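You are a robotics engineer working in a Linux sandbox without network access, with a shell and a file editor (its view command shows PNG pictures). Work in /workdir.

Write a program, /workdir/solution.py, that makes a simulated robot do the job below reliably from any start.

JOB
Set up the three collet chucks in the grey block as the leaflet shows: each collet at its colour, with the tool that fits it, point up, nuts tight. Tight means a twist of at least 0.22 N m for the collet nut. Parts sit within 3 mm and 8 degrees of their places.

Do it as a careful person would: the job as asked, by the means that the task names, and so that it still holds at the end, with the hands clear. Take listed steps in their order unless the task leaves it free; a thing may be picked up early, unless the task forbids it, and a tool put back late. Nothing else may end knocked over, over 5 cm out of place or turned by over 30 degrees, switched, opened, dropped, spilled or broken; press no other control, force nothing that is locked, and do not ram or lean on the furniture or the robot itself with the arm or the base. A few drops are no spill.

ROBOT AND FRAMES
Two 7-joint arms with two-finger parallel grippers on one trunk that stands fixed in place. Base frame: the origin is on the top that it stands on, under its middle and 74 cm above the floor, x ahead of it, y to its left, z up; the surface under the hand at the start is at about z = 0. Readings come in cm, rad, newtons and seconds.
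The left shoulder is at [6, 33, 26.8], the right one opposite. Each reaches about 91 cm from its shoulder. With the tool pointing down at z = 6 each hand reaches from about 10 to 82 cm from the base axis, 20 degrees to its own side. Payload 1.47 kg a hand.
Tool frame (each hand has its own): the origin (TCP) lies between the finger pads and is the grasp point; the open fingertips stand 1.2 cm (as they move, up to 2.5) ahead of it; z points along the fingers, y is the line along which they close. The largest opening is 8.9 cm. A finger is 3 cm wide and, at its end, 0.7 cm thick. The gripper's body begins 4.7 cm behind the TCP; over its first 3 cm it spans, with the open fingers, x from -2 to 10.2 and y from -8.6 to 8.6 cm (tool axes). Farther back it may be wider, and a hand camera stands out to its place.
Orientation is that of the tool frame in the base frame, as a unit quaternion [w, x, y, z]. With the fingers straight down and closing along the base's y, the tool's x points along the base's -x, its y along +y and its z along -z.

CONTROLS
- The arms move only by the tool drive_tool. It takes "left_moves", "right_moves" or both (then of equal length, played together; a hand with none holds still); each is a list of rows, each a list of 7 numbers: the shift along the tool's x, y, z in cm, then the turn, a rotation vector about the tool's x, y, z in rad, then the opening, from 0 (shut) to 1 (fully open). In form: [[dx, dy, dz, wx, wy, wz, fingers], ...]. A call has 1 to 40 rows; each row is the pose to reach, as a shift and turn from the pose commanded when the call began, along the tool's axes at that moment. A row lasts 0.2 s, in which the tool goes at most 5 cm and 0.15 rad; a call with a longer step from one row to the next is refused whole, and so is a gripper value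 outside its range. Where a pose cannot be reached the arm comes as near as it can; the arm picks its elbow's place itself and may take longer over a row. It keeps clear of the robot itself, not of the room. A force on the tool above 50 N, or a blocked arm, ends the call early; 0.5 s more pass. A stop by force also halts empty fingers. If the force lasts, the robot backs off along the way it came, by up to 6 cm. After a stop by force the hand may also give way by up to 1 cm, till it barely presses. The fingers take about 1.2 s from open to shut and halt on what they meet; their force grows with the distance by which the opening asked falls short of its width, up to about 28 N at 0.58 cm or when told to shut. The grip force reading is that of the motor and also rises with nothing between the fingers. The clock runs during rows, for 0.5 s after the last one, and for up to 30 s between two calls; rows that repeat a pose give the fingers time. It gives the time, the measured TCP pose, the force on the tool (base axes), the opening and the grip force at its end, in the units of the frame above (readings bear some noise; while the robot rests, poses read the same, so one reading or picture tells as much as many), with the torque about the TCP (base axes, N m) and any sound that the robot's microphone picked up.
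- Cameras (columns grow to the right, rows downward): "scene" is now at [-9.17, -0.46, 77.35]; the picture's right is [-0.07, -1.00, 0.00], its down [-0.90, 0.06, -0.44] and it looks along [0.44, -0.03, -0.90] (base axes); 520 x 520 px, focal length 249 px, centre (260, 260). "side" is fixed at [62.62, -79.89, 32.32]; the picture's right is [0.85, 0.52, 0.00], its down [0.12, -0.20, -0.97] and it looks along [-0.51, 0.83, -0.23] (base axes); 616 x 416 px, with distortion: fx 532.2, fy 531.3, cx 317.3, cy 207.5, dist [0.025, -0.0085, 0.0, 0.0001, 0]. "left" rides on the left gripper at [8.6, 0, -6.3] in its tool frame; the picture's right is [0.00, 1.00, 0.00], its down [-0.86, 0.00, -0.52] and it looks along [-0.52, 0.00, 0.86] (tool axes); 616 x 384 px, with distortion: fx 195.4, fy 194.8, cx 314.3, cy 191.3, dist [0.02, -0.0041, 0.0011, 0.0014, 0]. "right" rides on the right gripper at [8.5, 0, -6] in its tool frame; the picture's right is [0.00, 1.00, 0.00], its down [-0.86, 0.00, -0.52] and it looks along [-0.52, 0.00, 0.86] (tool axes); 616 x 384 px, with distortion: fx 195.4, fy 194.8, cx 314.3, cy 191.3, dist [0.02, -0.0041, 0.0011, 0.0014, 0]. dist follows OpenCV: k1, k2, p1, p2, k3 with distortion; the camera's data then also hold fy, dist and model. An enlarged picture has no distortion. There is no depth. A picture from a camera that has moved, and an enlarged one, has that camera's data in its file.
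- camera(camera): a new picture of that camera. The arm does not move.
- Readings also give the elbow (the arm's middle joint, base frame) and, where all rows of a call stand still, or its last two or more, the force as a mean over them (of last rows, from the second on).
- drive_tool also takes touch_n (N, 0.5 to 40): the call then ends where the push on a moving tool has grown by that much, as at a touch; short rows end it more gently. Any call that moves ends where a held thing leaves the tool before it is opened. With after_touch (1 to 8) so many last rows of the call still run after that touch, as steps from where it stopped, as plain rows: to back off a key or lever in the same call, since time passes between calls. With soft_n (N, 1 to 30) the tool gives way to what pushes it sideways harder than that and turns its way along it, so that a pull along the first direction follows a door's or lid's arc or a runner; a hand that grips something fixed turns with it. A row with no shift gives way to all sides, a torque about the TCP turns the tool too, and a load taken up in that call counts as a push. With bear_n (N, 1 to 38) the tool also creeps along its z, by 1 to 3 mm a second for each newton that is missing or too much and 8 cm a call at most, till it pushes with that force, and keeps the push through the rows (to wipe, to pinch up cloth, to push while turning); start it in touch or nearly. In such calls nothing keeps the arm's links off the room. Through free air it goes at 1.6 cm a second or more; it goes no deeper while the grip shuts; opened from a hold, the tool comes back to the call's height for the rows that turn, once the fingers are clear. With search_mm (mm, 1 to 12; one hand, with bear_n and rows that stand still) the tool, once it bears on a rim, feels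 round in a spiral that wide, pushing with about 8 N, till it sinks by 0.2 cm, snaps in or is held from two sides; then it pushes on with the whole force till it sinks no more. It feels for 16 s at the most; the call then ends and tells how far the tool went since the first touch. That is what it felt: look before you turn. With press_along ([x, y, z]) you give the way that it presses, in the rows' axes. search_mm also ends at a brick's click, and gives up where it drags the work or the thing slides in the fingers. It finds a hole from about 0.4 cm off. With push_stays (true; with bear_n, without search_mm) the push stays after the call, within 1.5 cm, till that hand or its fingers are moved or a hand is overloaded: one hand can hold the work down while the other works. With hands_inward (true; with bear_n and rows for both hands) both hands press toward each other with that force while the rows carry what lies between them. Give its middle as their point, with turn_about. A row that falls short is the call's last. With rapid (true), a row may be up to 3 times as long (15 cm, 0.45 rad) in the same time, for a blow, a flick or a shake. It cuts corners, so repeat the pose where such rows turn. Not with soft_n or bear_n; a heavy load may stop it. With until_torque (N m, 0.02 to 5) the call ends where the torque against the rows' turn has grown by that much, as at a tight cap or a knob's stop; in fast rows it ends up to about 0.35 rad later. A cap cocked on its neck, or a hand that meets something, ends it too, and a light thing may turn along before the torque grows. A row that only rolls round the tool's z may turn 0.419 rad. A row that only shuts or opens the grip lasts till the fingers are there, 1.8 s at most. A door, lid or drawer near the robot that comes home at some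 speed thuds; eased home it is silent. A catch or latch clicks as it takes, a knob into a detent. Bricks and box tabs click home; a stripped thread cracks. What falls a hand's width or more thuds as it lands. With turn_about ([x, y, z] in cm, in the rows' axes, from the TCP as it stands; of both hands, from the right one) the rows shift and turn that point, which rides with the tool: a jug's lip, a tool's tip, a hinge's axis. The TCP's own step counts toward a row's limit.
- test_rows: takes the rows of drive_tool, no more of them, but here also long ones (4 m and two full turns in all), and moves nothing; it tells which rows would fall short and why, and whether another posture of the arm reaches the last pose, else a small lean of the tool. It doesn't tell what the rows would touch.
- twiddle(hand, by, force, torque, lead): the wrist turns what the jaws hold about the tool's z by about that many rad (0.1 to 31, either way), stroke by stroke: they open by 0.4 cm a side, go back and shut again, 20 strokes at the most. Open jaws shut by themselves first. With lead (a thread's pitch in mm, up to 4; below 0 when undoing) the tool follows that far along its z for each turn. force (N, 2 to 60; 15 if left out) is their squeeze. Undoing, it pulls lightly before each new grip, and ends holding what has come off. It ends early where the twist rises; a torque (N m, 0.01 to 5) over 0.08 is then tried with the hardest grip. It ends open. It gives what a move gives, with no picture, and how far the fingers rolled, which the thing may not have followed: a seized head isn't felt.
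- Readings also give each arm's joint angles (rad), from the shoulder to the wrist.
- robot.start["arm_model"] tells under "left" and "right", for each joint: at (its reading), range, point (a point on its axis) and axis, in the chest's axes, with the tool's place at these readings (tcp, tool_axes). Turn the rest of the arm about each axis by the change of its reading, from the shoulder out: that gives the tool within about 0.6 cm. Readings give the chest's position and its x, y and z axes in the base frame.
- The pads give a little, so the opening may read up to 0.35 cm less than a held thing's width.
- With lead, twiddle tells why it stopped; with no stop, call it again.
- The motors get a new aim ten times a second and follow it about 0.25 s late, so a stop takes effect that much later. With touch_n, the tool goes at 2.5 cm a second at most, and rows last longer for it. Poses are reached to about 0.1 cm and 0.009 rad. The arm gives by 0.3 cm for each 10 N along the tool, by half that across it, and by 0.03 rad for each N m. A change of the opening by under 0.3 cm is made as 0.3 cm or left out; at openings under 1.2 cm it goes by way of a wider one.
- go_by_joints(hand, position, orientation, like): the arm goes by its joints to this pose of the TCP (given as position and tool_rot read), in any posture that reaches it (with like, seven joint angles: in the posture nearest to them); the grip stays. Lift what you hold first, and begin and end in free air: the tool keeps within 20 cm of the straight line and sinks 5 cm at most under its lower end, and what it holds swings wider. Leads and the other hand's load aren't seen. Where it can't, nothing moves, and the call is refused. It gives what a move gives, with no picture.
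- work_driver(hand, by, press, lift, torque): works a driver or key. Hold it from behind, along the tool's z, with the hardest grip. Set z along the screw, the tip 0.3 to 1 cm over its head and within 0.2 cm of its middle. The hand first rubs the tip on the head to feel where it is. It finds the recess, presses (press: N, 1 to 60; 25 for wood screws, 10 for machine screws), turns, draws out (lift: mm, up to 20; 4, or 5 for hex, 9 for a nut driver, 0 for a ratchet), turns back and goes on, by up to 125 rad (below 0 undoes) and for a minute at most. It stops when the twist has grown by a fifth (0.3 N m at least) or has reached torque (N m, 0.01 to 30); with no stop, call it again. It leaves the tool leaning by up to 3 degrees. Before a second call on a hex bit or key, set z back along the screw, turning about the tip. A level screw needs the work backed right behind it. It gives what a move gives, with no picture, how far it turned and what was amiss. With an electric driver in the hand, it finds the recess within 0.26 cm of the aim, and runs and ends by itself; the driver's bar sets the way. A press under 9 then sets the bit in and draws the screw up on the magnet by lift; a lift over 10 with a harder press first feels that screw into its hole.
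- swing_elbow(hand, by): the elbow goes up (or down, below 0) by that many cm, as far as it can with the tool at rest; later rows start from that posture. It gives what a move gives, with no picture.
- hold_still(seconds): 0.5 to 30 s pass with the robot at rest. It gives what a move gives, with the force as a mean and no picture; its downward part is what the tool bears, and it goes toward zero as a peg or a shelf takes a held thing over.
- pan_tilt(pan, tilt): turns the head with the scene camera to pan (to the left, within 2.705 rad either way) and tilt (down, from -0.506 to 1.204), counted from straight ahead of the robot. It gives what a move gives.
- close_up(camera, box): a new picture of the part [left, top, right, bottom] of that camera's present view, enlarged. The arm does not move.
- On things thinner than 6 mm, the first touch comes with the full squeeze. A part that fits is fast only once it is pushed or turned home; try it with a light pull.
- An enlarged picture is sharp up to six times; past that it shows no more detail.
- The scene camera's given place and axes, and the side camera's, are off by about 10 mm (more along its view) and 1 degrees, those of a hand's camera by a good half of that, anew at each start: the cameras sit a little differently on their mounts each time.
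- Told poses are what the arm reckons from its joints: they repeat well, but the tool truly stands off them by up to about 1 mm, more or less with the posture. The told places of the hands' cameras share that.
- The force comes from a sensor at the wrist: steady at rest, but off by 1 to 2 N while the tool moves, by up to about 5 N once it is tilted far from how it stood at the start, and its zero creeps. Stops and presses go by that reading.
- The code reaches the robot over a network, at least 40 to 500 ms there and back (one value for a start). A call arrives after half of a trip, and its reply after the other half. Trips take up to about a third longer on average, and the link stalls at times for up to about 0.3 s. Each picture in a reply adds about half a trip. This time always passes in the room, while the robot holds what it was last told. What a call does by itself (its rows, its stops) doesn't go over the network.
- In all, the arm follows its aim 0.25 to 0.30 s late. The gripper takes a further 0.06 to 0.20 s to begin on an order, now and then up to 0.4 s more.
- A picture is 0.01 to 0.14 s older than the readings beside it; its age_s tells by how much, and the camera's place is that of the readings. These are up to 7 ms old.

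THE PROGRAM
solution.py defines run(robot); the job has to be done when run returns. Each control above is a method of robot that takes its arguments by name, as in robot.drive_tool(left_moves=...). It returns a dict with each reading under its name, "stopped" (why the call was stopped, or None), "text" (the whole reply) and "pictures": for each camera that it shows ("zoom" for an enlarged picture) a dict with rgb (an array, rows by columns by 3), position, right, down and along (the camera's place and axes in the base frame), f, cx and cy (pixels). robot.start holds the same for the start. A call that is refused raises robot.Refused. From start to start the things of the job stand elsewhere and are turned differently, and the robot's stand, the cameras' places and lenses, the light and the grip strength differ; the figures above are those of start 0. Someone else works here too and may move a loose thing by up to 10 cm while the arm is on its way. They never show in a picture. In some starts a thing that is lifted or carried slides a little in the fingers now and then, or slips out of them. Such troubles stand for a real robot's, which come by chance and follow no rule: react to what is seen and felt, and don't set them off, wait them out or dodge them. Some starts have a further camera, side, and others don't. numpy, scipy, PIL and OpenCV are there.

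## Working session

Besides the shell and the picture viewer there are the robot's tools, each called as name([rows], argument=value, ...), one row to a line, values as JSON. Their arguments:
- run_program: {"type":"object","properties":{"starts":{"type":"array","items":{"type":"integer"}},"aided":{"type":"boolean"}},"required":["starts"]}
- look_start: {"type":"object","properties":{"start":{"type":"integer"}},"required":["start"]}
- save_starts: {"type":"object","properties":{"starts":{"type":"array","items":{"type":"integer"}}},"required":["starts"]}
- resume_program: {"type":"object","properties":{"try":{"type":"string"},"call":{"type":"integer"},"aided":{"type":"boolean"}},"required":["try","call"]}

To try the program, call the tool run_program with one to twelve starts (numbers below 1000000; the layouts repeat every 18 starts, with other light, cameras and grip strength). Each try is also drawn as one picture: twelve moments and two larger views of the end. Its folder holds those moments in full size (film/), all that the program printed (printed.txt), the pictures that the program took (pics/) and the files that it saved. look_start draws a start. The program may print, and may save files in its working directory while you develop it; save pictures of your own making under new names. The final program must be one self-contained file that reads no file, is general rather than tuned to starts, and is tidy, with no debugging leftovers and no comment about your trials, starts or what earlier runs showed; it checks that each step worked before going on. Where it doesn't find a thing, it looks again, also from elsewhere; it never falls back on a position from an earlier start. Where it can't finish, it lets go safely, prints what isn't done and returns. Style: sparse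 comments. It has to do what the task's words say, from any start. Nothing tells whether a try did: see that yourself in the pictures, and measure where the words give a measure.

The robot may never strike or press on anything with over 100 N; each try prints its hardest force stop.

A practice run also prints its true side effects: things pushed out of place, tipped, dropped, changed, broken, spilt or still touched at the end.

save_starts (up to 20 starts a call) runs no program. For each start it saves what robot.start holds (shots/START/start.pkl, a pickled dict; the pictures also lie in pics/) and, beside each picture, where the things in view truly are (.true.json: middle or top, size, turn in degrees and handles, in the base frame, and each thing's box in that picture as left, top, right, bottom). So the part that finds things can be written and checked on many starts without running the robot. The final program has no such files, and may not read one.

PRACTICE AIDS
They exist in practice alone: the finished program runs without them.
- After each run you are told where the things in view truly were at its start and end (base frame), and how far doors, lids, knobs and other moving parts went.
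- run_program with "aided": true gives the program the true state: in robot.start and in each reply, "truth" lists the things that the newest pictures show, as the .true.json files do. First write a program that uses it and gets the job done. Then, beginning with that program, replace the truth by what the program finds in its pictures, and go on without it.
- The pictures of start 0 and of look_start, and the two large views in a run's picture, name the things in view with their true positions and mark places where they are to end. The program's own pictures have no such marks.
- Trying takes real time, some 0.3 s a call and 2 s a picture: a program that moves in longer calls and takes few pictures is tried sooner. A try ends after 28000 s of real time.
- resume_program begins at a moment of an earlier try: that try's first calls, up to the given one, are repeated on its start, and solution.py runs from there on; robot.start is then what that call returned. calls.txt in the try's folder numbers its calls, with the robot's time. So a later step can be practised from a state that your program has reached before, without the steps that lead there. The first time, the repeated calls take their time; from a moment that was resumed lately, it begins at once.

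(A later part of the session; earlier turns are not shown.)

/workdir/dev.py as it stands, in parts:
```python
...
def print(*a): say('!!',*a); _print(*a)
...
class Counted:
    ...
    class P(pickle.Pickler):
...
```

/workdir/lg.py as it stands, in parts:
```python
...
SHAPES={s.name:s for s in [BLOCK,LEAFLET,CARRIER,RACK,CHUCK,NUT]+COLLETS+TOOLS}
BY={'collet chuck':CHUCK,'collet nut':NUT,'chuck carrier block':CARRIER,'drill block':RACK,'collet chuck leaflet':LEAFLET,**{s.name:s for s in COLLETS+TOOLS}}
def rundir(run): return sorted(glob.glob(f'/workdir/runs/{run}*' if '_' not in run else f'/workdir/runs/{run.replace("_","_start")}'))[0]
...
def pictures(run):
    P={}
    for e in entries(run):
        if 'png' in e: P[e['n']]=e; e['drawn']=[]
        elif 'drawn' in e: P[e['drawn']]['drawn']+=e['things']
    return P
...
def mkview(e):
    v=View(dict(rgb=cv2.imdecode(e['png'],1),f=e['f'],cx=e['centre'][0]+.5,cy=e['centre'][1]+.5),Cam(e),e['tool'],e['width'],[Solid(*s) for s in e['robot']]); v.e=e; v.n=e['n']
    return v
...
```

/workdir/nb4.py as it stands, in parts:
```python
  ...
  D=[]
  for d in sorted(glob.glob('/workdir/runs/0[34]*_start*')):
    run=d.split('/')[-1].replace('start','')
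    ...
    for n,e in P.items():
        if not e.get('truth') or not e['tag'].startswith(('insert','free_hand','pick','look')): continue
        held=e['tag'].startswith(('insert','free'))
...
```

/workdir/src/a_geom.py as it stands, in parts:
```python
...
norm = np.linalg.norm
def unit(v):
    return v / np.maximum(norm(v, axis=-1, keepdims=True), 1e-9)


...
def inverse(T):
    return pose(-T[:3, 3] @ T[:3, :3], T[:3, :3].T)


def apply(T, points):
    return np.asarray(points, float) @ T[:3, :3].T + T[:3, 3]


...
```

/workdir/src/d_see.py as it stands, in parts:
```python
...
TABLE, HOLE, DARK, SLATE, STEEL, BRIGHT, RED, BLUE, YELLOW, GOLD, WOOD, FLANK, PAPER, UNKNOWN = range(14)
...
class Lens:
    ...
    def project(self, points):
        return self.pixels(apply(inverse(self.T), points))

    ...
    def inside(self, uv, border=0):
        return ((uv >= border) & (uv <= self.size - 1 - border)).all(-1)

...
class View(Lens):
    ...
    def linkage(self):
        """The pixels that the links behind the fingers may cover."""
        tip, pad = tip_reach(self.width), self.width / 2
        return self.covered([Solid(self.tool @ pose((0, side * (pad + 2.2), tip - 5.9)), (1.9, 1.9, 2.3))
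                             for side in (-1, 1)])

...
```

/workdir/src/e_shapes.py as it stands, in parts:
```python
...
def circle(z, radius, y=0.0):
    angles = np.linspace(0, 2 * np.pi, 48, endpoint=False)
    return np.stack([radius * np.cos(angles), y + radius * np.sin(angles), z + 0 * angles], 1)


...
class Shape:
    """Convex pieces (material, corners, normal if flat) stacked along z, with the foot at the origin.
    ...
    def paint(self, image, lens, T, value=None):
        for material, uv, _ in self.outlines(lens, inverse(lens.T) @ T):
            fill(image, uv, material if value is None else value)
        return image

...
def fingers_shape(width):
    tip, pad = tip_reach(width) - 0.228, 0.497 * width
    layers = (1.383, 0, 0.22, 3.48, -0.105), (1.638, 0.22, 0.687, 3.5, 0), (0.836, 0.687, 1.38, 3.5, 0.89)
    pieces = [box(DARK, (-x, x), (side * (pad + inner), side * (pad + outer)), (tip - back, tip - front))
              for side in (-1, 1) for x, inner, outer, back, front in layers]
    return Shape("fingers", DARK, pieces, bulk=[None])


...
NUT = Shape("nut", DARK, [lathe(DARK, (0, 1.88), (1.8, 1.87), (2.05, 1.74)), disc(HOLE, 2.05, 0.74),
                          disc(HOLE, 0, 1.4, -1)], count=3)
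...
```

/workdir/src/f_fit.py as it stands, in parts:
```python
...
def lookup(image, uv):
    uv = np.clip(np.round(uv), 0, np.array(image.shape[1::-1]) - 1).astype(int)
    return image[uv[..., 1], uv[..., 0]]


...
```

View /workdir/v/a.png

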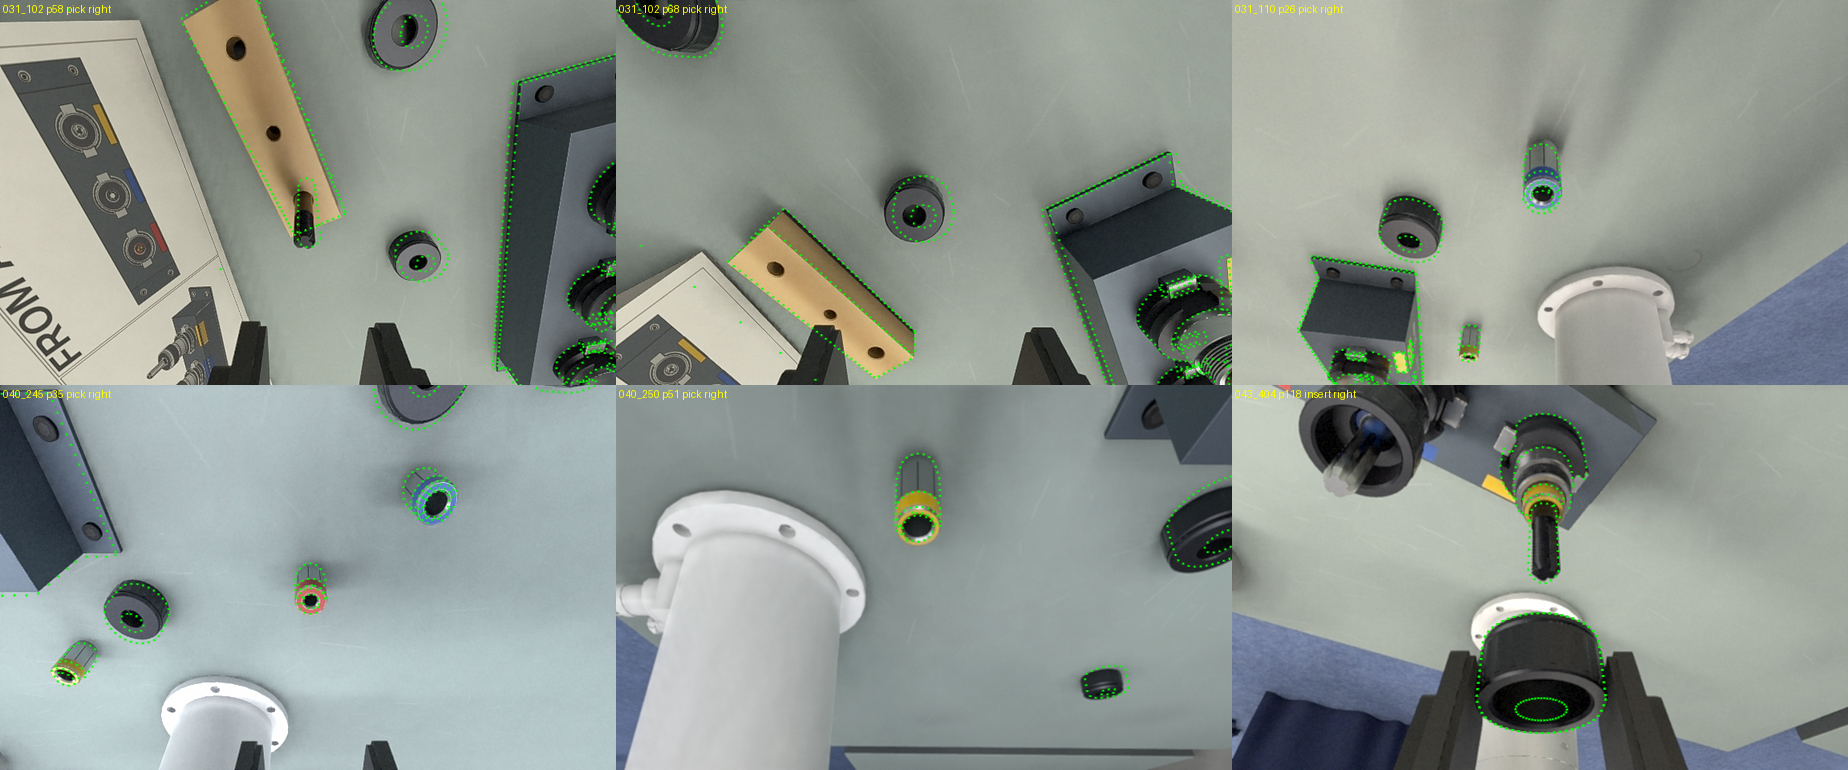

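```bash
cd /workdir; cat > nb5.py <<'EOF'
from lg import *
import collections
C=collections.defaultdict(list)
for d in sorted(glob.glob('/workdir/runs/0[34]*_start*')):
    run=d.split('/')[-1].replace('start','')
    try: P=pictures(run)
    except Exception as e: continue
    for n,e in P.items():
        if not e.get('truth') or not e['tag'].startswith(('insert','free_hand')): continue
        Ts=[T for s,T in e['drawn'] if s=='nut']
        if not Ts: continue
        T=Ts[0]; m=apply(T,NUT.middle)
        c=[t for t in e['truth'] if t['name']=='collet nut' and norm(t['centre']-m)<1.5]
        if not c or 45<c[0]['tilt']<135: continue
        view=v=mkview(e)
        halves = [(m, np.maximum(corners, (0, -99, -99)), n) for m, corners, n in fingers_shape(v.width).pieces]
        hidden = cv2.dilate(Shape("fingers", DARK, halves, [None]).paint(v.linkage().astype(np.uint8), v, v.tool, 1), np.ones((7, 7))) > 0
        eye = apply(inverse(T), view.T[:3, 3])
        level = NUT.length * (eye[2] > NUT.length / 2)
        uv = view.project(apply(T, [circle(level, radius) for radius in np.linspace(1.0, 1.6, 7)])).astype(np.float32)
        seen, scale = (view.inside(uv) & ~lookup(hidden | view.blocked, uv)).all(0), view.scale(T[:3, 3])
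        light = cv2.GaussianBlur(view.tones.mean(2), (0, 0), max(0.8, 0.04 * scale))
        contrast = np.median(np.ptp(np.log(cv2.remap(light, uv, None, cv2.INTER_LINEAR) + 0.01), axis=0)[seen])
        C[c[0]['tilt']<45].append((contrast,seen.mean(),abs(unit(eye - level * Z)[2]),scale))
        if c[0]['tilt']>45 and (contrast<.7 or seen.mean()<.35 or C[False][-1][2]<.25): print(run,n,np.array(C[False][-1]))
for k in C: print(k,len(C[k]),np.percentile(C[k],[0,5,50,95,100],axis=0))
EOF
python3 nb5.py
```

```text
043_401 75 [  2.24   0.83   0.22 100.47]
043_404 118 [  nan  0.    0.41 30.76]
043_404 158 [  nan  0.    0.43 31.02]
043_404 174 [  nan  0.    0.4  31.22]
043_404 182 [  nan  0.    0.58 35.65]
043_404 204 [ 0.57  0.31  0.62 36.58]
043_404 209 [  nan  0.    0.41 30.91]
043_404 226 [  nan  0.    0.41 31.21]
043_409 86 [ 1.41  0.31  0.61 35.34]
044_404 19 [  1.1    0.83   0.19 101.9 ]
044_404 30 [  1.76   0.79   0.2  101.76]
True 159 [[  nan  0.    0.03 23.48]
 [  nan  0.    0.22 26.91]
 [  nan  0.75  0.62 35.37]
 [  nan  0.83  0.87 52.09]
 [  nan  0.9   1.   80.74]]
False 70 [[   nan   0.     0.19  30.76]
 [   nan   0.     0.4   31.1 ]
 [   nan   0.71   0.59  35.38]
 [   nan   0.82   0.7   41.28]
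 [   nan   0.85   0.8  101.9 ]]
numpy/_core/fromnumeric.py:3860: RuntimeWarning: Mean of empty slice.
  return _methods._mean(a, axis=axis, dtype=dtype,
numpy/_core/_methods.py:144: RuntimeWarning: invalid value encountered in divide
  ret = ret.dtype.type(ret / rcount)
```

```bash
cd /workdir; grep -nE "=====|!!|DRAG|FAILED" runs/043_start405/say.txt | cut -c1-170 | head -80
```

```text
15:[42 p12 119s] ===== fill red 0
26:[58 p16 166s] ===== fill blue 0
36:[74 p20 199s] ===== fill yellow 0
37:[77 p20 205s] go approach right FAILED
43:[92 p22 231s] !! yellow: the chuck slipped out of the fingers
62:[122 p28 304s] ===== fill red 1
63:[122 p28 304s] go approach right FAILED
64:[124 p28 307s] go approach left FAILED
65:[124 p28 307s] go approach left FAILED
66:[126 p28 308s] go approach right FAILED
67:[126 p28 309s] go approach right FAILED
68:[128 p28 310s] go approach left FAILED
69:[128 p28 310s] go approach left FAILED
70:[130 p28 312s] go approach right FAILED
73:[134 p29 318s] !! red: the red collet could not be gripped where it was
74:[134 p29 318s] go approach right FAILED
75:[136 p29 324s] go approach left FAILED
76:[136 p29 324s] go approach left FAILED
77:[138 p29 325s] go approach right FAILED
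78:[138 p29 325s] go approach right FAILED
79:[140 p29 326s] go approach left FAILED
80:[140 p29 326s] go approach left FAILED
81:[142 p29 328s] go approach right FAILED
91:[161 p30 353s] DRAG False red collet [('red collet', [15.8, -29.4, 1.0], 90)]
92:[161 p30 353s] !! red: the red collet could not be gripped where it was
96:[164 p31 357s] go approach right FAILED
97:[167 p31 361s] go approach left FAILED
98:[167 p31 361s] go approach left FAILED
99:[169 p31 363s] go approach right FAILED
100:[169 p31 363s] go approach right FAILED
101:[171 p31 364s] go approach left FAILED
102:[171 p31 364s] go approach left FAILED
103:[173 p31 365s] go approach right FAILED
106:[176 p32 371s] !! red: the red collet could not be gripped where it was
107:[176 p32 371s] go approach right FAILED
108:[178 p32 374s] go approach left FAILED
109:[178 p32 374s] go approach left FAILED
110:[180 p32 375s] go approach right FAILED
111:[180 p32 376s] go approach right FAILED
112:[182 p32 377s] go approach left FAILED
113:[182 p32 377s] go approach left FAILED
114:[184 p32 378s] go approach right FAILED
124:[201 p33 403s] DRAG False red collet [('red collet', [15.8, -29.4, 1.0], 90)]
125:[201 p33 403s] !! red: the red collet could not be gripped where it was
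167:[273 p51 522s] !! red: the red collet was not found
171:[276 p52 527s] go approach right FAILED
172:[278 p52 530s] go approach left FAILED
173:[278 p52 530s] go approach left FAILED
174:[280 p52 532s] go approach right FAILED
175:[280 p52 532s] go approach right FAILED
176:[282 p52 533s] go approach left FAILED
178:[287 p52 540s] go approach left FAILED
184:[301 p52 561s] go approach right FAILED
187:[304 p53 565s] !! red: the red collet could not be gripped where it was
188:[304 p53 565s] go approach right FAILED
189:[306 p53 569s] go approach left FAILED
190:[306 p53 569s] go approach left FAILED
191:[308 p53 570s] go approach right FAILED
192:[308 p53 571s] go approach right FAILED
193:[310 p53 572s] go approach left FAILED
196:[316 p53 579s] go approach left FAILED
202:[330 p53 600s] go approach right FAILED
213:[349 p53 621s] go drag right FAILED
214:[352 p53 625s] go drag left FAILED
215:[352 p53 625s] DRAG False red collet [('red collet', [15.8, -29.4, 1.0], 90)]
216:[352 p53 625s] !! red: the red collet could not be gripped where it was
217:[352 p53 625s] ===== fill blue 1
223:[365 p55 642s] !! blue: the blue collet slipped out of the fingers
237:[388 p60 684s] ===== fill yellow 1
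248:[404 p64 714s] ===== fill red 1
249:[404 p64 714s] go approach right FAILED
250:[406 p64 717s] go approach left FAILED
251:[406 p64 717s] go approach left FAILED
252:[408 p64 718s] go approach right FAILED
253:[408 p64 719s] go approach right FAILED
254:[410 p64 721s] go approach left FAILED
256:[415 p64 728s] go approach left FAILED
260:[430 p66 757s] go insert right FAILED
261:[430 p66 757s] !! red: the red collet has to be taken anew for the red place
271:[449 p69 795s] !! red: the red collet slipped out of the fingers
```

```bash
cd /workdir; sed -n '36,47p;82,92p;115,125p;168,216p;248,300p' runs/043_start405/say.txt | cut -c1-200; python3 lg.py 043_405:22,29,30,53,65,66 cols=3 gamma=0.8
```

```text
[74 p20 199s] ===== fill yellow 0
[77 p20 205s] go approach right FAILED
[82 p20 215s] go approach left [13.5 23.3  9.8] yaw 120 pitch -40 cost 1.5
[84 p21 216s] observe eye [19. 13. 21.] missing []
[86 p22 219s]  refine chuck sup 0.87 [13.17 24.15  0.  ] true-est [ 0.03 -0.05  0.  ] tilt 0/0.0 yaw 0.1
[91 p22 230s] STOPPED drive_tool stopped in row 13 (left hand): the held thing left the tool; the commanded pose is now the measured one 0.0 8.85
[91 p22 230s] ['heard: thud']
[92 p22 231s] !! yellow: the chuck slipped out of the fingers
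[97 p22 237s] go look left [24.2  7.6 27. ] yaw 90 pitch 15 cost 0.8
[99 p23 238s]  refine grey block sup 0.91 [ 26.92 -15.11  -0.  ] 
[99 p23 242s] observe eye [24.  0. 36.] missing ['chuck']
[104 p23 250s] go look right [ 30.6 -24.4  26.8] yaw -0 pitch 15 cost 0.8
[147 p29 336s] REFUSED go_by_joints [ 16.9 -30.5  13.8] it found no way there; nothing moved
[148 p29 337s] REFUSED go_by_joints [ 16.9 -30.5  13.8] it found no way there; nothing moved
[149 p29 338s] TEST (row 19: the arm would meet the robot's body; short by 0.7 cm and 0.0 rad; another posture of the arm reaches the last pose)
[151 p29 339s] REFUSED go_by_joints [ 15.6 -29.8  14.1] it found no way there; nothing moved
[153 p29 342s] go drag right [ 19.9 -41.    4.8] yaw 180 pitch -30 cost 6.7
[155 p29 345s]  feel False tcp [ 15.63 -29.81  10.89] foot None F [-0.1, 0.2, -0.2] w 0.0
[159 p29 350s] go look right [ 26.  -35.9  15.3] yaw -30 pitch 30 cost 2.9
[161 p30 352s]  refine grey block sup 0.83 [ 26.95 -14.88  -0.  ] 
[161 p30 353s] observe eye [ 23. -34.  26.] missing []
[161 p30 353s] DRAG False red collet [('red collet', [15.8, -29.4, 1.0], 90)]
[161 p30 353s] !! red: the red collet could not be gripped where it was
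[188 p32 385s] REFUSED go_by_joints [ 16.9 -30.6  13.8] it found no way there; nothing moved
[189 p32 388s] REFUSED go_by_joints [ 16.9 -30.6  13.8] it found no way there; nothing moved
[190 p32 388s] TEST (row 19: the arm would meet the robot's body; short by 0.6 cm and 0.0 rad; another posture of the arm reaches the last pose)
[192 p32 390s] REFUSED go_by_joints [ 15.7 -29.8  14.1] it found no way there; nothing moved
[194 p32 393s] go drag right [ 19.9 -41.1   4.8] yaw 180 pitch -30 cost 6.6
[196 p32 396s]  feel False tcp [ 15.61 -29.87  10.9 ] foot None F [0.3, 0.2, 0.0] w 0.0
[199 p32 400s] go look right [ 23.8 -29.2  22.9] yaw 180 pitch 0 cost 3.8
[201 p33 402s]  refine grey block sup 0.90 [ 27.17 -14.93  -0.  ] 
[201 p33 403s] observe eye [ 33. -30.  30.] missing []
[201 p33 403s] DRAG False red collet [('red collet', [15.8, -29.4, 1.0], 90)]
[201 p33 403s] !! red: the red collet could not be gripped where it was
[275 p51 525s] go look right [ 20.4 -21.4  26.8] yaw 90 pitch 15 cost 0.2
[276 p52 526s]  refine grey block sup 0.85 [ 27.04 -15.2   -0.  ] 
[276 p52 527s] observe eye [ 20. -28.  36.] missing []
[276 p52 527s] go approach right FAILED
[278 p52 530s] go approach left FAILED
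[278 p52 530s] go approach left FAILED
[280 p52 532s] go approach right FAILED
[280 p52 532s] go approach right FAILED
[282 p52 533s] go approach left FAILED
[287 p52 540s] TEST (row 1: the arm would meet the robot's body; short by 2.3 cm and 0.0 rad; no clear posture reaches the last pose from here; it does with the tool turn
[287 p52 540s] go approach left FAILED
[294 p52 553s] TEST (row 1: the arm would meet the robot's body; short by 2.4 cm and 0.0 rad; no clear posture reaches the last pose from here; it does with the tool turn
[295 p52 556s] TEST (row 20: the arm would meet the robot's body; short by 3.2 cm and 0.0 rad; no clear posture reaches the last pose from here; it does with the tool tur
[296 p52 556s] TEST (row 20: the arm would meet the robot's body; short by 3.2 cm and 0.0 rad; no clear posture reaches the last pose from here; it does with the tool tur
[299 p52 557s] TEST (row 1: the arm would meet the robot's body; short by 3.5 cm and 0.0 rad; no clear posture reaches the last pose from here; it does with the tool turn
[301 p52 561s] REFUSED go_by_joints [ 16.2 -27.3  14.7] it found no way there; nothing moved
[301 p52 561s] go approach right FAILED
[303 p52 563s] go look right [ 16.2 -17.5  15.3] yaw 90 pitch 30 cost 2.3
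[304 p53 565s] observe eye [ 16. -21.  26.] missing []
[304 p53 565s] !! red: the red collet could not be gripped where it was
[304 p53 565s] go approach right FAILED
[306 p53 569s] go approach left FAILED
[306 p53 569s] go approach left FAILED
[308 p53 570s] go approach right FAILED
[308 p53 571s] go approach right FAILED
[310 p53 572s] go approach left FAILED
[311 p53 575s] TEST (row 20: the arm would meet the robot's body; short by 2.1 cm and 0.0 rad; no clear posture reaches the last pose from here)
[316 p53 579s] TEST (row 1: the arm would meet the robot's body; short by 2.3 cm and 0.0 rad; no clear posture reaches the last pose from here; it does with the tool turn
[316 p53 579s] go approach left FAILED
[323 p53 592s] TEST (row 1: the arm would meet the robot's body; short by 2.2 cm and 0.0 rad; no clear posture reaches the last pose from here; it does with the tool turn
[324 p53 595s] TEST (row 20: the arm would meet the robot's body; short by 3.4 cm and 0.0 rad; no clear posture reaches the last pose from here)
[325 p53 595s] TEST (row 20: the arm would meet the robot's body; short by 3.4 cm and 0.0 rad; no clear posture reaches the last pose from here)
[328 p53 597s] TEST (row 1: the arm would meet the robot's body; short by 3.5 cm and 0.0 rad; no clear posture reaches the last pose from here)
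[330 p53 600s] REFUSED go_by_joints [ 16.2 -27.3  14.7] it found no way there; nothing moved
[330 p53 600s] go approach right FAILED
[333 p53 606s] REFUSED go_by_joints [ 17.  -30.5  13.8] it found no way there; nothing moved
[334 p53 607s] REFUSED go_by_joints [ 17.  -30.5  13.8] it found no way there; nothing moved
[336 p53 609s] REFUSED go_by_joints [ 15.7 -29.8  14.1] it found no way there; nothing moved
[337 p53 610s] REFUSED go_by_joints [ 15.7 -29.8  14.1] it found no way there; nothing moved
[338 p53 611s] TEST (row 1: the arm would meet the robot's body; short by 20.5 cm and 1.047 rad; no clear posture reaches the last pose from here; it does with the tool t
[339 p53 611s] REFUSED go_by_joints [ 15.7 -29.9  14.1] it found no way there; nothing moved
[342 p53 613s] TEST (row 1: the arm would meet the robot's body; short by 4.9 cm and 0.0 rad; another posture of the arm reaches the last pose)
[345 p53 617s] TEST (row 1: the arm would meet the robot's body; short by 4.9 cm and 0.0 rad; another posture of the arm reaches the last pose)
[346 p53 617s] REFUSED go_by_joints [ 15.7 -29.9  14.1] it found no way there; nothing moved
[349 p53 620s] REFUSED go_by_joints [ 17.  -30.5  13.8] it found no way there; nothing moved
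[349 p53 621s] go drag right FAILED
[352 p53 625s] go drag left FAILED
[352 p53 625s] DRAG False red collet [('red collet', [15.8, -29.4, 1.0], 90)]
[352 p53 625s] !! red: the red collet could not be gripped where it was
[404 p64 714s] ===== fill red 1
[404 p64 714s] go approach right FAILED
[406 p64 717s] go approach left FAILED
[406 p64 717s] go approach left FAILED
[408 p64 718s] go approach right FAILED
[408 p64 719s] go approach right FAILED
[410 p64 721s] go approach left FAILED
[415 p64 728s] TEST (row 1: the arm would meet the robot's body; short by 1.2 cm and 0.0 rad; no clear posture reaches the last pose from here; it does with the tool turn
[415 p64 728s] go approach left FAILED
[423 p64 745s] go approach right [ 16.8 -27.5   3.1] yaw -104 pitch -30 cost 4.1
[425 p65 747s] observe eye [ 20. -17.  17.] missing []
[427 p66 750s]  refine red collet sup 0.74 [ 16.37 -27.58   1.  ] true-est [-0.17 -0.17  0.  ] tilt 90/90.0
[430 p66 757s] go insert right FAILED
[430 p66 757s] !! red: the red collet has to be taken anew for the red place
[431 p67 758s]  fit red collet sup 0.94 foot [ 16.3  -27.79  12.52] d [-0.19 -0.05  0.19] deg [-1.6  1.1 -2.6]
[431 p67 758s]  GRIP prior true-est [-0.13  0.05  0.18] tilt 90/90.0 | post true-est [-0.12  0.05  0.15] tilt 90/90.1
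[434 p67 766s] go free_hand right [ 44.  -10.2   3.1] yaw 90 pitch -30 cost 4.3
[435 p67 773s]  feel False tcp [ 44.01 -10.15   3.07] foot [44.   -9.62  0.99] F [-0.2, -0.3, 0.3] w 1.94
[439 p67 779s] go approach right [44.  -6.1  3. ] yaw 90 pitch 15 cost 2.9
[441 p68 781s] observe eye [ 43. -13.  24.] missing []
[443 p69 784s]  refine red collet sup 0.80 [44.13 -9.56  1.  ] true-est [-0.   -0.04 -0.  ] tilt 90/90.0
[448 p69 795s] STOPPED drive_tool stopped in row 12 (right hand): the held thing left the tool; the commanded pose is now the measured one 8.89 0.0
[448 p69 795s] ['heard: thud']
[449 p69 795s] !! red: the red collet slipped out of the fingers
[455 p69 802s] go look right [32.9 -7.1 28. ] yaw 60 pitch 0 cost 0.8
[457 p70 804s]  refine grey block sup 0.85 [ 26.93 -15.22  -0.  ] 
[457 p70 804s] observe eye [ 28. -15.  35.] missing []
[460 p70 809s] go approach right [33.2 -0.6  4.7] yaw -150 pitch 0 cost 0.0
[462 p71 811s]  refine grey block sup 0.63 [ 27.53 -14.5   -0.  ] 
[462 p71 812s] observe eye [41.  4. 24.] missing []
[464 p72 816s]  refine red collet sup 0.81 [33.27 -0.39  0.  ] true-est [-0.07 -0.11  0.  ] tilt 0/0.0
[469 p72 824s] go insert right [26.9 -7.5 13.7] yaw -150 pitch 0 cost 0.0
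[470 p73 825s]  fit red collet sup 0.87 foot [26.85 -7.46 13.77] d [-0.01 -0.03 -0.08] deg [ 0.5 -0.9 -0. ]
[470 p73 825s]  GRIP prior true-est [-0.07 -0.02 -0.01] tilt 0/0.1 | post true-est [-0.06 -0.02  0.02] tilt 0/0.1
[470 p73 825s]  fit stack sup 0.71 foot [27.08 -7.42 -0.  ] d [0.19 0.03 0.  ] deg [0.  0.  0.1]
[471 p73 830s]  feel False tcp [27.06 -7.45 12.83] foot [27.07 -7.44  8.17] F [0.4, -0.4, 0.3] w 1.98
[474 p74 832s]  SIGHT False red collet sup 0.94 dz 0.07 true-est [-0.12 -0.13 -0.02] tilt 0/0.0
[474 p74 832s] ===== fill red 2
[476 p74 836s] go approach right [ 48.5 -31.7   8.5] yaw 105 pitch 0 cost 0.0
[478 p75 839s] observe eye [ 50. -40.  27.] missing []
[480 p76 842s]  refine drill block sup 0.80 [ 48.61 -31.61   0.  ] 
[485 p76 853s] go insert right [27.1 -7.4 17.6] yaw 140 pitch 0 cost 0.0
[486 p77 854s]  fit gold drill sup 0.85 foot [26.82 -7.28 14.52] d [-0.32 -0.02  0.2 ] deg [ 0.1  0.9 -0. ]
[486 p77 854s]  GRIP prior true-est [-0.18  0.03  0.02] tilt 0/0.1 | post true-est [-0.11  0.03  0.06] tilt 0/0.2
[486 p77 854s]  fit stack sup 0.85 foot [27.17 -7.6  -0.  ] d [ 0.12 -0.16  0.  ] deg [0.  0.  0.2]
[487 p77 862s]  feel False tcp [27.22 -7.54 14.62] foot [27.13 -7.49  6.69] F [0.1, -0.4, 0.5] w 0.8
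[490 p78 865s]  SIGHT True gold drill sup 0.83 dz 0.01 true-est [-0.11 -0.02 -0.01] tilt 0/0.0
[490 p78 865s] ===== fill blue 2
[492 p78 869s] go approach right [ 48.2 -36.4   8.5] yaw 75 pitch 0 cost 0.0
[494 p79 870s]  refine grey block sup 0.99 [ 27.38 -15.5   -0.  ] 
[494 p79 871s] observe eye [ 46. -45.  27.] missing []
[496 p80 873s]  refine drill block sup 0.84 [ 48.49 -31.53   0.  ] 
[501 p80 884s] go insert right [ 27.1 -15.   17.6] yaw 95 pitch 0 cost 0.0
```

View /workdir/v/a.png

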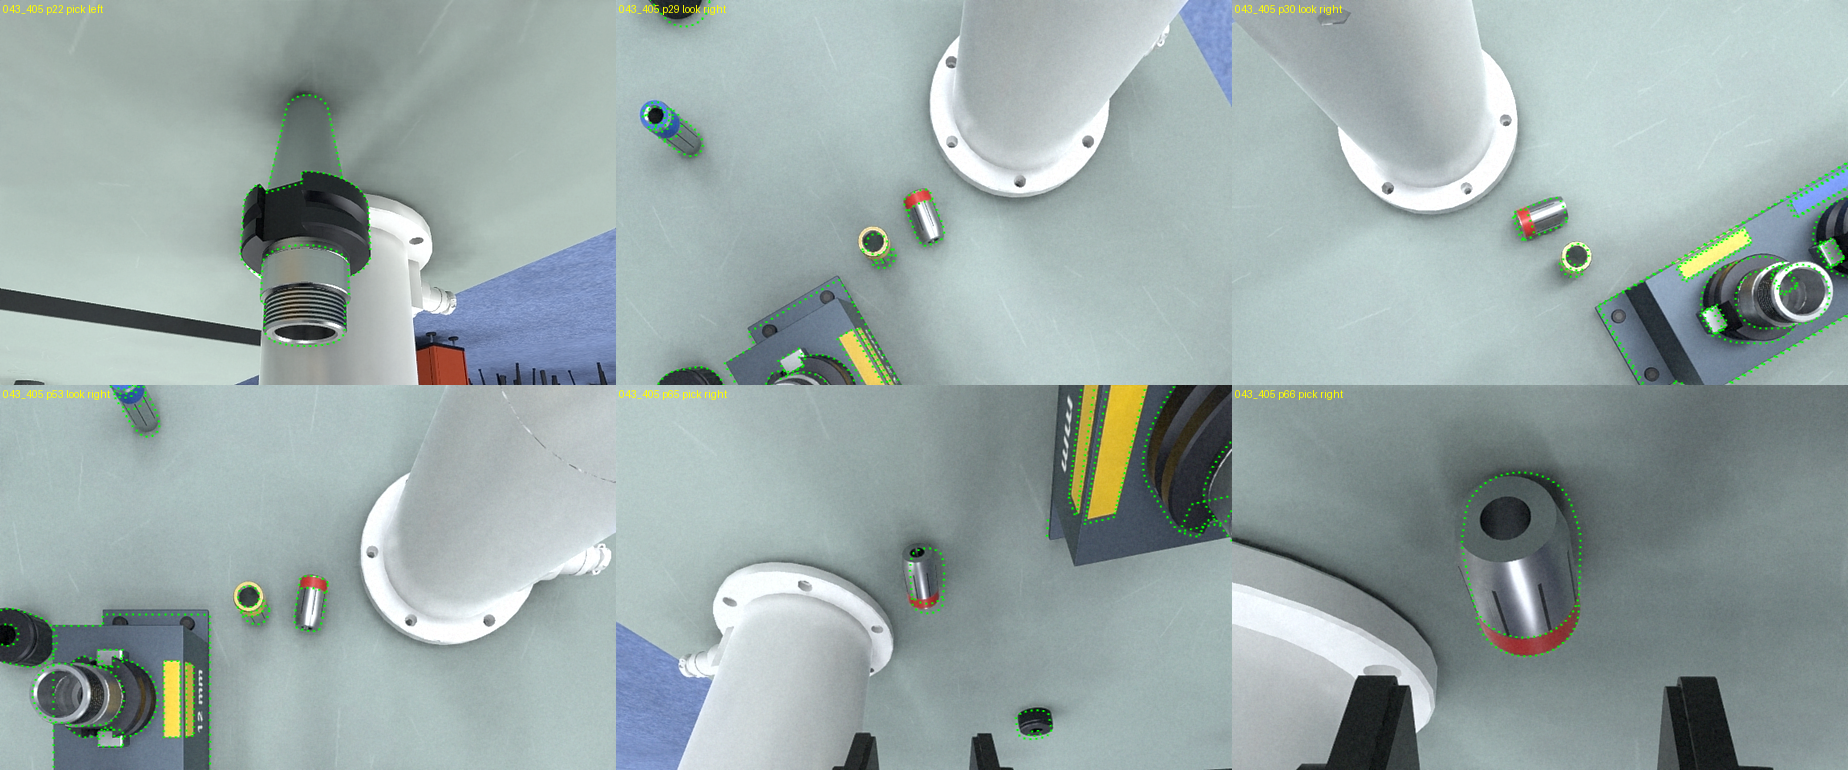

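```bash
cd /workdir; ls runs/043_start405 | head -20; grep -nE "^ *(14[5-9]|15[0-6])[ .:]" runs/043_start405/calls.txt | cut -c1-300; cat src/c_hand.py
```

```text
calls.txt
film
film.png
log.pkl
pics
printed.txt
say.txt
solution.py
145:145 329.5 s go_by_joints
146:146 331.8 s go_by_joints
147:147 333.3 s test_rows
148:148 335.4 s go_by_joints
149:149 336.6 s test_rows
150:150 340.5 s drive_tool
151:151 343.0 s drive_tool
152:152 345.9 s drive_tool
153:153 347.9 s drive_tool
154:154 350.4 s go_by_joints
155:155 352.6 s go_by_joints
156:156 353.7 s hold_still


# ---------------------------------------------------------------- planning an arm's moves

EMPTY = np.zeros((0, 4))
Stance = namedtuple("Stance", "T q width load")  # load: balls that cover what is held, in the tool frame
Plan = namedtuple("Plan", "cost route way q")  # way: the poses up to the route (None: by joints); q: the posture there


class Route:
    """Tool poses to follow with the fingers that wide, the cost of choosing them, and a tag for the caller."""

    def __init__(self, cost, poses, width=OPENING, tag=None):
        self.cost, self.poses, self.width, self.tag = cost, poses, width, tag

    def dearer(self, by):
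        return Route(self.cost + by, self.poses, self.width, self.tag)

    def steps(self, n=4):
        out = [self.poses[0]]
        for A, B in zip(self.poses, self.poses[1:]):
            shift, spin = B[:3, 3] - A[:3, 3], rotvec(A[:3, :3].T @ B[:3, :3])
            out += [pose(A[:3, 3] + shift * k / n, A[:3, :3] @ rot(spin * k / n)) for k in range(1, n + 1)]
        return np.array(out)


def place_balls(T, balls):
    return np.einsum("...ij,kj->...ki", T[..., :3, :3], balls[:, :3]) + T[..., None, :3, 3]


def lowest_point(T, width, load=EMPTY):
    balls = np.vstack([gripper_balls(width), load])
    return (place_balls(T, balls)[..., 2] - balls[:, 3]).min(-1)


def hand_gap(T, solids, width, load=EMPTY):
    """Room to spare round a hand at poses T; the bulky parts ask for more than the fingertips."""
    balls = gripper_balls(width)
    balls[:, 3] += np.where(balls[:, 3] < 0.6, 0, np.where(balls[:, 3] < 1.5, 0.2, 0.5))
    balls = np.vstack([balls, load])
    centres = place_balls(T, balls)
    return np.minimum(clearance(centres, balls[:, 3], solids), (centres[..., 2] - balls[:, 3]).min(-1))


class Planner:
    """Finds ways from a stance to routes. solids are avoided on the way there, near along the route itself."""

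    def __init__(self, hand, stance, solids, near):
        self.chain, self.stance, self.solids, self.near = hand.chain, stance, solids, near
        self.robot_parts = POLE + hand.other.body()

    def gap(self, T):
        return hand_gap(T, self.solids, self.stance.width, self.stance.load)

    def self_gap(self, T, width):
        balls = gripper_balls(width)
        return clearance(place_balls(T, balls), balls[:, 3], self.chain.column + self.robot_parts)

    def arm_gap(self, q, solids):
        """Room to spare round the arm's links."""
        chain = self.chain
        centres, radii = chain.balls(q), chain.radii
        room = clearance(centres[:, 1:], radii[1:], solids + self.robot_parts)
        room = np.minimum(room, (centres[..., 2] - radii).min(1))
        own = clearance(centres[:, 5:], radii[5:], chain.column)
        balls = gripper_balls(OPENING)[-5:]
        hand = np.concatenate([place_balls(chain.tools(q), balls), centres[:, 7:]], 1)
        gaps = norm(hand[:, :, None] - centres[:, None, :3], axis=-1) - radii[:3]
        fold = (gaps - np.concatenate([balls[:, 3], radii[7:]])[:, None]).min((1, 2))
        return np.minimum(np.minimum(room, own), fold + 2) - 1.5

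    def follow(self, q, paths):
        """The postures that the arm takes along paths (n, steps, 4, 4), and which paths it keeps to."""
        postures, kept = [], np.ones(len(q), bool)
        least = min(0.06, self.chain.margin(self.stance.q) - 0.02)
        for k in range(paths.shape[1]):
            after, miss = self.chain.solve(q, paths[:, k], 3)
            kept &= (miss < 0.4) & (np.abs(after - q).max(1) < 0.7) & (self.chain.margin(after) > least)
            q = after
            postures.append(q)
        return np.stack(postures, 1), kept

    def posture_cost(self, Q):
        """Cost of postures (n, steps, 7) along routes; infinite where the arm has no room."""
        gap = self.arm_gap(Q.reshape(-1, 7), self.near).reshape(Q.shape[:2]).min(1)
        elbow = self.chain.balls(Q[:, -1])[:, 3, 2]
        return (np.where(gap > 0, 0.2 * np.maximum(0, 4 - gap), np.inf) + 0.02 * np.maximum(0, 50 - elbow)
                + 4 * np.maximum(0, 0.5 - self.chain.margin(Q).min(1))
                + 2 * np.maximum(0, 0.5 - np.abs(Q[..., 5]).min(1)) + 4 * (Q[:, -1, 5] < 0))

    def arc(self, B, long_way, rise, steep):
        """Round the arm's base to B, higher by rise; a steep arc goes straight up first and straight down last."""
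        A, base = self.stance.T, self.chain.base
        a, b = A[:3, 3] - base, B[:3, 3] - base
        spin = wrap(bearing(B[:3, 1]) - bearing(A[:3, 1]))
        spin -= long_way * 2 * np.pi * np.sign(spin)
        tilt = rotvec(A[:3, :3].T @ rot(-spin * Z) @ B[:3, :3])
        t = np.linspace(0, 1, 33)[1:, None]
        s = ramp(t, 1 / 8, 7 / 8) if steep else t
        azimuth = bearing(a) + s * (bearing(b) - bearing(a))
        radius = np.hypot(*a[:2]) * (1 - s) + np.hypot(*b[:2]) * s
        radius += np.maximum(0, 27 - radius) * np.sin(np.pi * s) * min(1, norm(a - b) / 25)
        level = a[2] + s * (b[2] - a[2])
        level += np.maximum(0, min(a[2], b[2]) + rise - level) * ramp(np.minimum(t, 1 - t), 0, 1 / (8 if steep else 3))
        path = np.tile(np.eye(4), (len(s), 1, 1))
        path[:, :3, :3] = rot(s * spin * Z) @ A[:3, :3] @ rot(s * tilt)
        path[:, :3, 3] = base + np.hstack([radius * np.cos(azimuth), radius * np.sin(azimuth), level])
        return path

    def roomy(self, path):
        """Tells whether the hand has room all along a path; near a tight end, less will do."""
        path = np.concatenate([[self.stance.T], path])
        away = norm(path - path[[0, -1], None], axis=(2, 3))
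        return all((gap > np.minimum(least, (gap[[0, -1], None] - 0.15 + 0.1 * away).min(0))).all()
                   for gap, least in ((self.gap(path), 1.2), (self.self_gap(path, self.stance.width), 2.0)))

    def straight_plans(self, routes):
        """Ways to the routes that keep the arm's posture."""
        start, tried = self.stance, []
        for route, long_way in itertools.product(routes, (0, 1)):
            for rise, steep in (0, 0), (3, 0), (3, 1), (7, 0), (7, 1), (12, 0), (12, 1), (20, 1), (30, 1):
                path = self.arc(route.poses[0], long_way, rise, steep)
                if self.roomy(path):
                    tried.append((route, path, 0.01 * rise))
                    break
        if not tried:
            return []
        paths = np.array([np.concatenate([path, route.steps()]) for route, path, _ in tried])
        Q, kept = self.follow(np.tile(start.q, (len(tried), 1)), paths)
        plans, least = [], min(0, self.arm_gap(start.q[None], self.solids)[0] - 0.3)
        for k in np.flatnonzero(kept):
            route, path, cost = tried[k]
            transit = Q[k, :len(path)]
            if self.arm_gap(transit, self.solids).min() > least:
                cost += self.posture_cost(Q[k, None, len(path):])[0] + 0.1 * np.abs(np.diff(transit, axis=0)).sum()
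                plans.append(Plan(route.cost + cost, route, path, transit[-1]))
        return plans

    def joint_plans(self, routes):
        """Postures from which the routes can be followed."""
        start = self.stance.q
        seeds = [np.vstack([start, self.chain.seeds(route.poses[-1])]) for route in routes]
        which = np.repeat(np.arange(len(routes)), len(seeds[0]))
        paths = np.array([route.steps()[::-1] for route in routes])[which]
        q, miss = self.chain.solve(np.vstack(seeds), paths[:, 0], 30)
        good = np.flatnonzero((miss < 0.1) & (self.chain.margin(q) > 0.06))
        if not len(good):
            return []
        Q, kept = self.follow(q[good], paths[good])
        cost = self.posture_cost(Q[:, ::-1]) + 0.1 * np.abs(Q[:, -1] - start).sum(1) + np.where(kept, 0.3, np.inf)
        plans = []
        for k, route in enumerate(routes):
            mine, taken = np.flatnonzero(which[good] == k), []
            for j in mine[np.argsort(cost[mine])]:
                if len(taken) < 2 and all(norm(Q[j, -1] - other) > 0.6 for other in taken):
                    taken.append(Q[j, -1])
                    plans.append(Plan(route.cost + cost[j], route, None, Q[j, -1]))
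        return plans

    def joint_way(self, goal):
        """Postures that lead to the goal posture through free air."""
        def gap(q):
            T, width = self.chain.tools(q), self.stance.width
            return np.min([self.gap(T) - 1.5, self.self_gap(T, width) - 2.2, self.arm_gap(q, self.solids)], 0)

        def free(a, b):
            way = np.linspace(a, b, 3 + int(np.abs(b - a).max() / 0.07))
            leeway = [min(0, g) - 0.3 + 4 * np.abs(way - end).max(1) for g, end in zip(end_gaps, ends)]
            return (gap(way) > np.minimum(0.5, np.minimum(*leeway))).all()

        start = self.stance.q
        ends = np.array([start, goal])
        end_gaps = gap(ends)
        if free(start, goal):
            return [goal]
        for rise in (6, 14, 24):
            a, b = self.chain.solve(ends, np.array([shifted(T, Z * rise) for T in self.chain.tools(ends)]), 15)[0]
            if free(a, b) and free(start, a) and free(b, goal):
                return [a, b, goal]
        rng = np.random.default_rng(0)
        for spread in (0.3, 0.6, 1.0, 1.4):
            vias = start + rng.uniform(0.2, 0.8, (80, 1)) * (goal - start) + rng.normal(0, spread, (80, 7))
            vias = vias[self.chain.margin(vias) > 0.15]
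            vias = vias[gap(vias) > 2] if len(vias) else vias
            for via in sorted(vias, key=lambda v: norm(v - start) + norm(v - goal))[:15]:
                if free(start, via) and free(via, goal):
                    return [via, goal]
        return None

    def screen(self, routes):
        """The routes on which the hand itself has room, the cheapest first."""
        kept = []
        for width in {route.width for route in routes}:
            alike = [route for route in routes if route.width == width]
            steps = np.array([route.steps(2) for route in alike])
            room, own = hand_gap(steps, self.near, width).min(1), self.self_gap(steps, width).min(1)
            kept += [route.dearer(1.5 * max(0, 0.8 - r) + 1.5 * max(0, 3.2 - o))
                     for route, r, o in zip(alike, room, own) if r > 0.08 and o > 1.6]
        return sorted(kept, key=lambda route: route.cost)

    def plans(self, routes, sequel=None, batch=16, effort=200):
        """Plans for the routes, the cheapest first. sequel(plan) is the cost of what has to follow a plan."""
        routes, fresh, rated = self.screen(routes)[:10 * batch], [], []
        for spent in range(effort):
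            fresh.sort(key=lambda plan: plan.cost)
            rated.sort(key=lambda plan: plan.cost)
            hopes = [routes[0].cost + 1.5 if routes else np.inf, fresh[0].cost if fresh else np.inf,
                     rated[0].cost - 0.3 - 0.1 * spent if rated else np.inf]
            if min(hopes) == np.inf:
                return
            if hopes[2] == min(hopes):
                yield rated.pop(0)
            elif hopes[1] == min(hopes):
                plan = fresh.pop(0)
                rated.append(plan._replace(cost=plan.cost + (sequel(plan) if sequel else 0)))
            else:
                first, routes = routes[:batch], routes[batch:]
                if len(self.stance.load):
                    fresh += self.straight_plans(first)
                else:
                    fresh += self.straight_plans(first[:6]) + self.joint_plans(first)


def paced(start, path, step=3.5, turn=0.13):
    """Rows of an even pace along a path, starting gently and ending at rest."""
    fine = [T for A, B in zip([start] + list(path), path) for T in between(A, B, step / 4, turn / 4)]
    rows, last = [], start
    for T, following in zip(fine, fine[1:]):
        off = inverse(last) @ following
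        ease = min(1.0, 0.4 + 0.3 * len(rows))
        if norm(off[:3, 3]) > ease * step or norm(rotvec(off[:3, :3])) > ease * turn:
            rows.append(T)
            last = T
    return rows + [path[-1]] * 3


# ---------------------------------------------------------------- moving a hand

class Lost(Trouble):
    """A part has left the fingers."""

    def __init__(self, thing):
        super().__init__(f"the {thing.shape.name} slipped out of the fingers")
        self.thing = thing


class Hand:
    """One arm. aim is its commanded pose; held is the thing in its fingers, at pose grip in the tool frame."""

    def __init__(self, robot, name, readings):
        start = robot.start
        self.robot, self.name, self.readings = robot, name, readings
        self.chain = Chain(start["arm_model"][name], pose(start["chest position"], np.transpose(start["chest axes"])))
        self.other, self.held, self.grip, self.grasp = None, None, None, 0.0
        self.aim, self.opening = self.T, min(1.0, self.width / OPENING)
        self.camera = Camera(self)

    @property
    def T(self):
        w, x, y, z = self.readings[self.name + "_tool_rot"]
        return pose(self.readings[self.name + "_position"], Rotation.from_quat([x, y, z, w]).as_matrix())

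    q = property(lambda self: np.array(self.readings[self.name + "_joint angles"], float))
    width = property(lambda self: self.readings[self.name + "_width"])
    load = property(lambda self: self.held.shape.balls(self.grip) if self.held else EMPTY)
    downward = property(lambda self: (-self.aim[2, :3]).tolist())
    stance = property(lambda self: Stance(self.aim, self.q, self.width, self.load))

    def call(self, control, /, **arguments):
        reply = getattr(self.robot, control)(**arguments)
        self.readings.update(reply)
        if self.held:
            self.held.T = self.T @ self.grip
            if "left the tool" in (reply["stopped"] or ""):
                self.aim = self.T
                self.readings.update(self.robot.drive_tool(**{self.name + "_moves": self.rows([self.aim] * 4)}))
            if self.width < 0.5 * self.grasp:
                self.aim = self.T
                raise Lost(self.disown())
        return reply

    def hold(self, thing, grip):
        self.held, self.grip, self.grasp = thing, grip, self.width
        thing.T, thing.holder = self.T @ grip, self

    def disown(self):
        thing, self.held = self.held, None
        thing.holder = None
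        return thing

    def rows(self, poses):
        """The poses as rows, whose turns run on past a half turn without a jump."""
        rows, last = [], np.zeros(3)
        for D in inverse(self.aim) @ np.array(poses):
            turn = rotvec(D[:3, :3])
            last = min((turn, turn - 2 * np.pi * unit(turn)), key=lambda option: norm(option - last))
            rows.append([*map(float, D[:3, 3]), *map(float, last), float(self.opening)])
        return rows

    def drive(self, poses, **options):
        """Plays the poses as rows. Tells whether the hand got to the last one."""
        while poses:
            count = next((k for k, T in enumerate(poses[:40])
                          if k and norm(rotvec(self.aim[:3, :3].T @ T[:3, :3])) > 2.4), 40)
            part, poses = poses[:count], poses[count:]
            reply = self.call("drive_tool", **{self.name + "_moves": self.rows(part)}, **options)
            off = inverse(part[-1]) @ self.T
            arrived = not reply["stopped"] and norm(off[:3, 3]) < 0.6 and norm(rotvec(off[:3, :3])) < 0.05
            exact = arrived and norm(off[:3, 3]) < 0.15 and "bear_n" not in options
            self.aim = part[-1] @ pose(0.2 * off[:3, 3], rot(0.2 * rotvec(off[:3, :3]))) if exact else self.T
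            if reply["stopped"] and not options and "left the tool" not in reply["stopped"]:
                raise Trouble(f"the {self.name} hand was stopped on its way")
            if not arrived:
                return False
        return True

    def feel(self, *goals, step=0.45, touch=4.0):
        """Goes from goal to goal until the hand touches something. Tells whether it got all the way."""
        poses = [T for A, B in zip((self.aim,) + goals, goals) for T in between(A, B, step, 0.05)]
        return self.drive(poses + [goals[-1]] * 2, touch_n=touch)

    def set_gap(self, width):
        self.opening = float(np.clip(width / OPENING, 0, 1))
        self.drive([self.aim] * 3)

    def rest(self, seconds=0.5):
        self.call("hold_still", seconds=seconds)

    def test(self, poses):
        keep = np.unique(np.linspace(0, len(poses) - 1, min(len(poses), 20)).round().astype(int))
        return self.robot.test_rows(**{self.name + "_moves": self.rows([poses[k] for k in keep])})["text"]

    def in_reach(self, poses):
        return not poses or "every row is in reach" in self.test(poses)

    def arm(self, links=8):
        centres = self.chain.balls(self.q[None])[0]
        return self.chain.column + [Solid.ball(c, r + 1) for c, r in zip(centres[:links], self.chain.radii)]

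    def body(self):
        """This arm and hand as solids for the other one to keep clear of."""
        balls = gripper_balls(self.width)
        balls = np.vstack([balls[balls[:, 3] > 1.1], [0, 0, 0, max(3.0, self.width / 2 + 1.5)]])
        return self.arm(None) + [Solid.ball(apply(self.T, ball[:3]), ball[3] + 1) for ball in balls]

    def go_by_joints(self, way, goal):
        postures = [q for a, b in zip([self.q] + way, way)
                    for q in np.linspace(a, b, 2 + int(np.abs(b - a)[:6].max() / 1.1))[1:]]
        for q, target in zip(postures, list(self.chain.tools(np.array(postures)))[:-1] + [goal]):
            x, y, z, w = Rotation.from_matrix(target[:3, :3]).as_quat()
            try:
                reply = self.call("go_by_joints", hand=self.name, position=target[:3, 3].tolist(),
                                  orientation=[float(v) for v in (w, x, y, z)], like=q.tolist())
            except self.robot.Refused:
                return False
            if reply["stopped"] or norm(self.T[:3, 3] - target[:3, 3]) > 0.5:
                self.aim = self.T
                raise Trouble(f"the {self.name} arm was stopped on its way")
            self.aim = target
        self.rest()
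        return True

    def carry_out(self, plan, planner):
        """Tells whether the hand has come to the start of the plan's route and can follow it."""
        first, *rest = plan.route.poses
        if plan.way is not None:
            return self.in_reach([*plan.way, *rest]) and self.drive(paced(self.aim, plan.way))
        tight = rest and planner.self_gap(rest[-1], plan.route.width) < 2.15
        if tight and "no clear posture" in self.test(rest[-1:]):
            return False
        way = planner.joint_way(plan.q)
        return bool(way) and self.go_by_joints(way, first) and self.in_reach(rest)

    def go(self, routes, solids, near=None, sequel=None):
        """Moves to the first pose of the best route that can be followed. Gives that route, or None."""
        for _ in range(7):
            origin, failed = self.stance, []
            planner = Planner(self, origin, solids, near or solids)
            for plan in itertools.islice(planner.plans(routes, sequel), 40):
                if self.carry_out(plan, planner):
                    return plan.route
                failed += [plan.route.poses[-1]] * (plan.way is None)
                if np.abs(self.q - origin.q).max() > 0.02:
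                    break
            else:
                break
            routes = [route for route in routes if all(norm(route.poses[-1] - T) > 0.01 for T in failed)]
        return None
```

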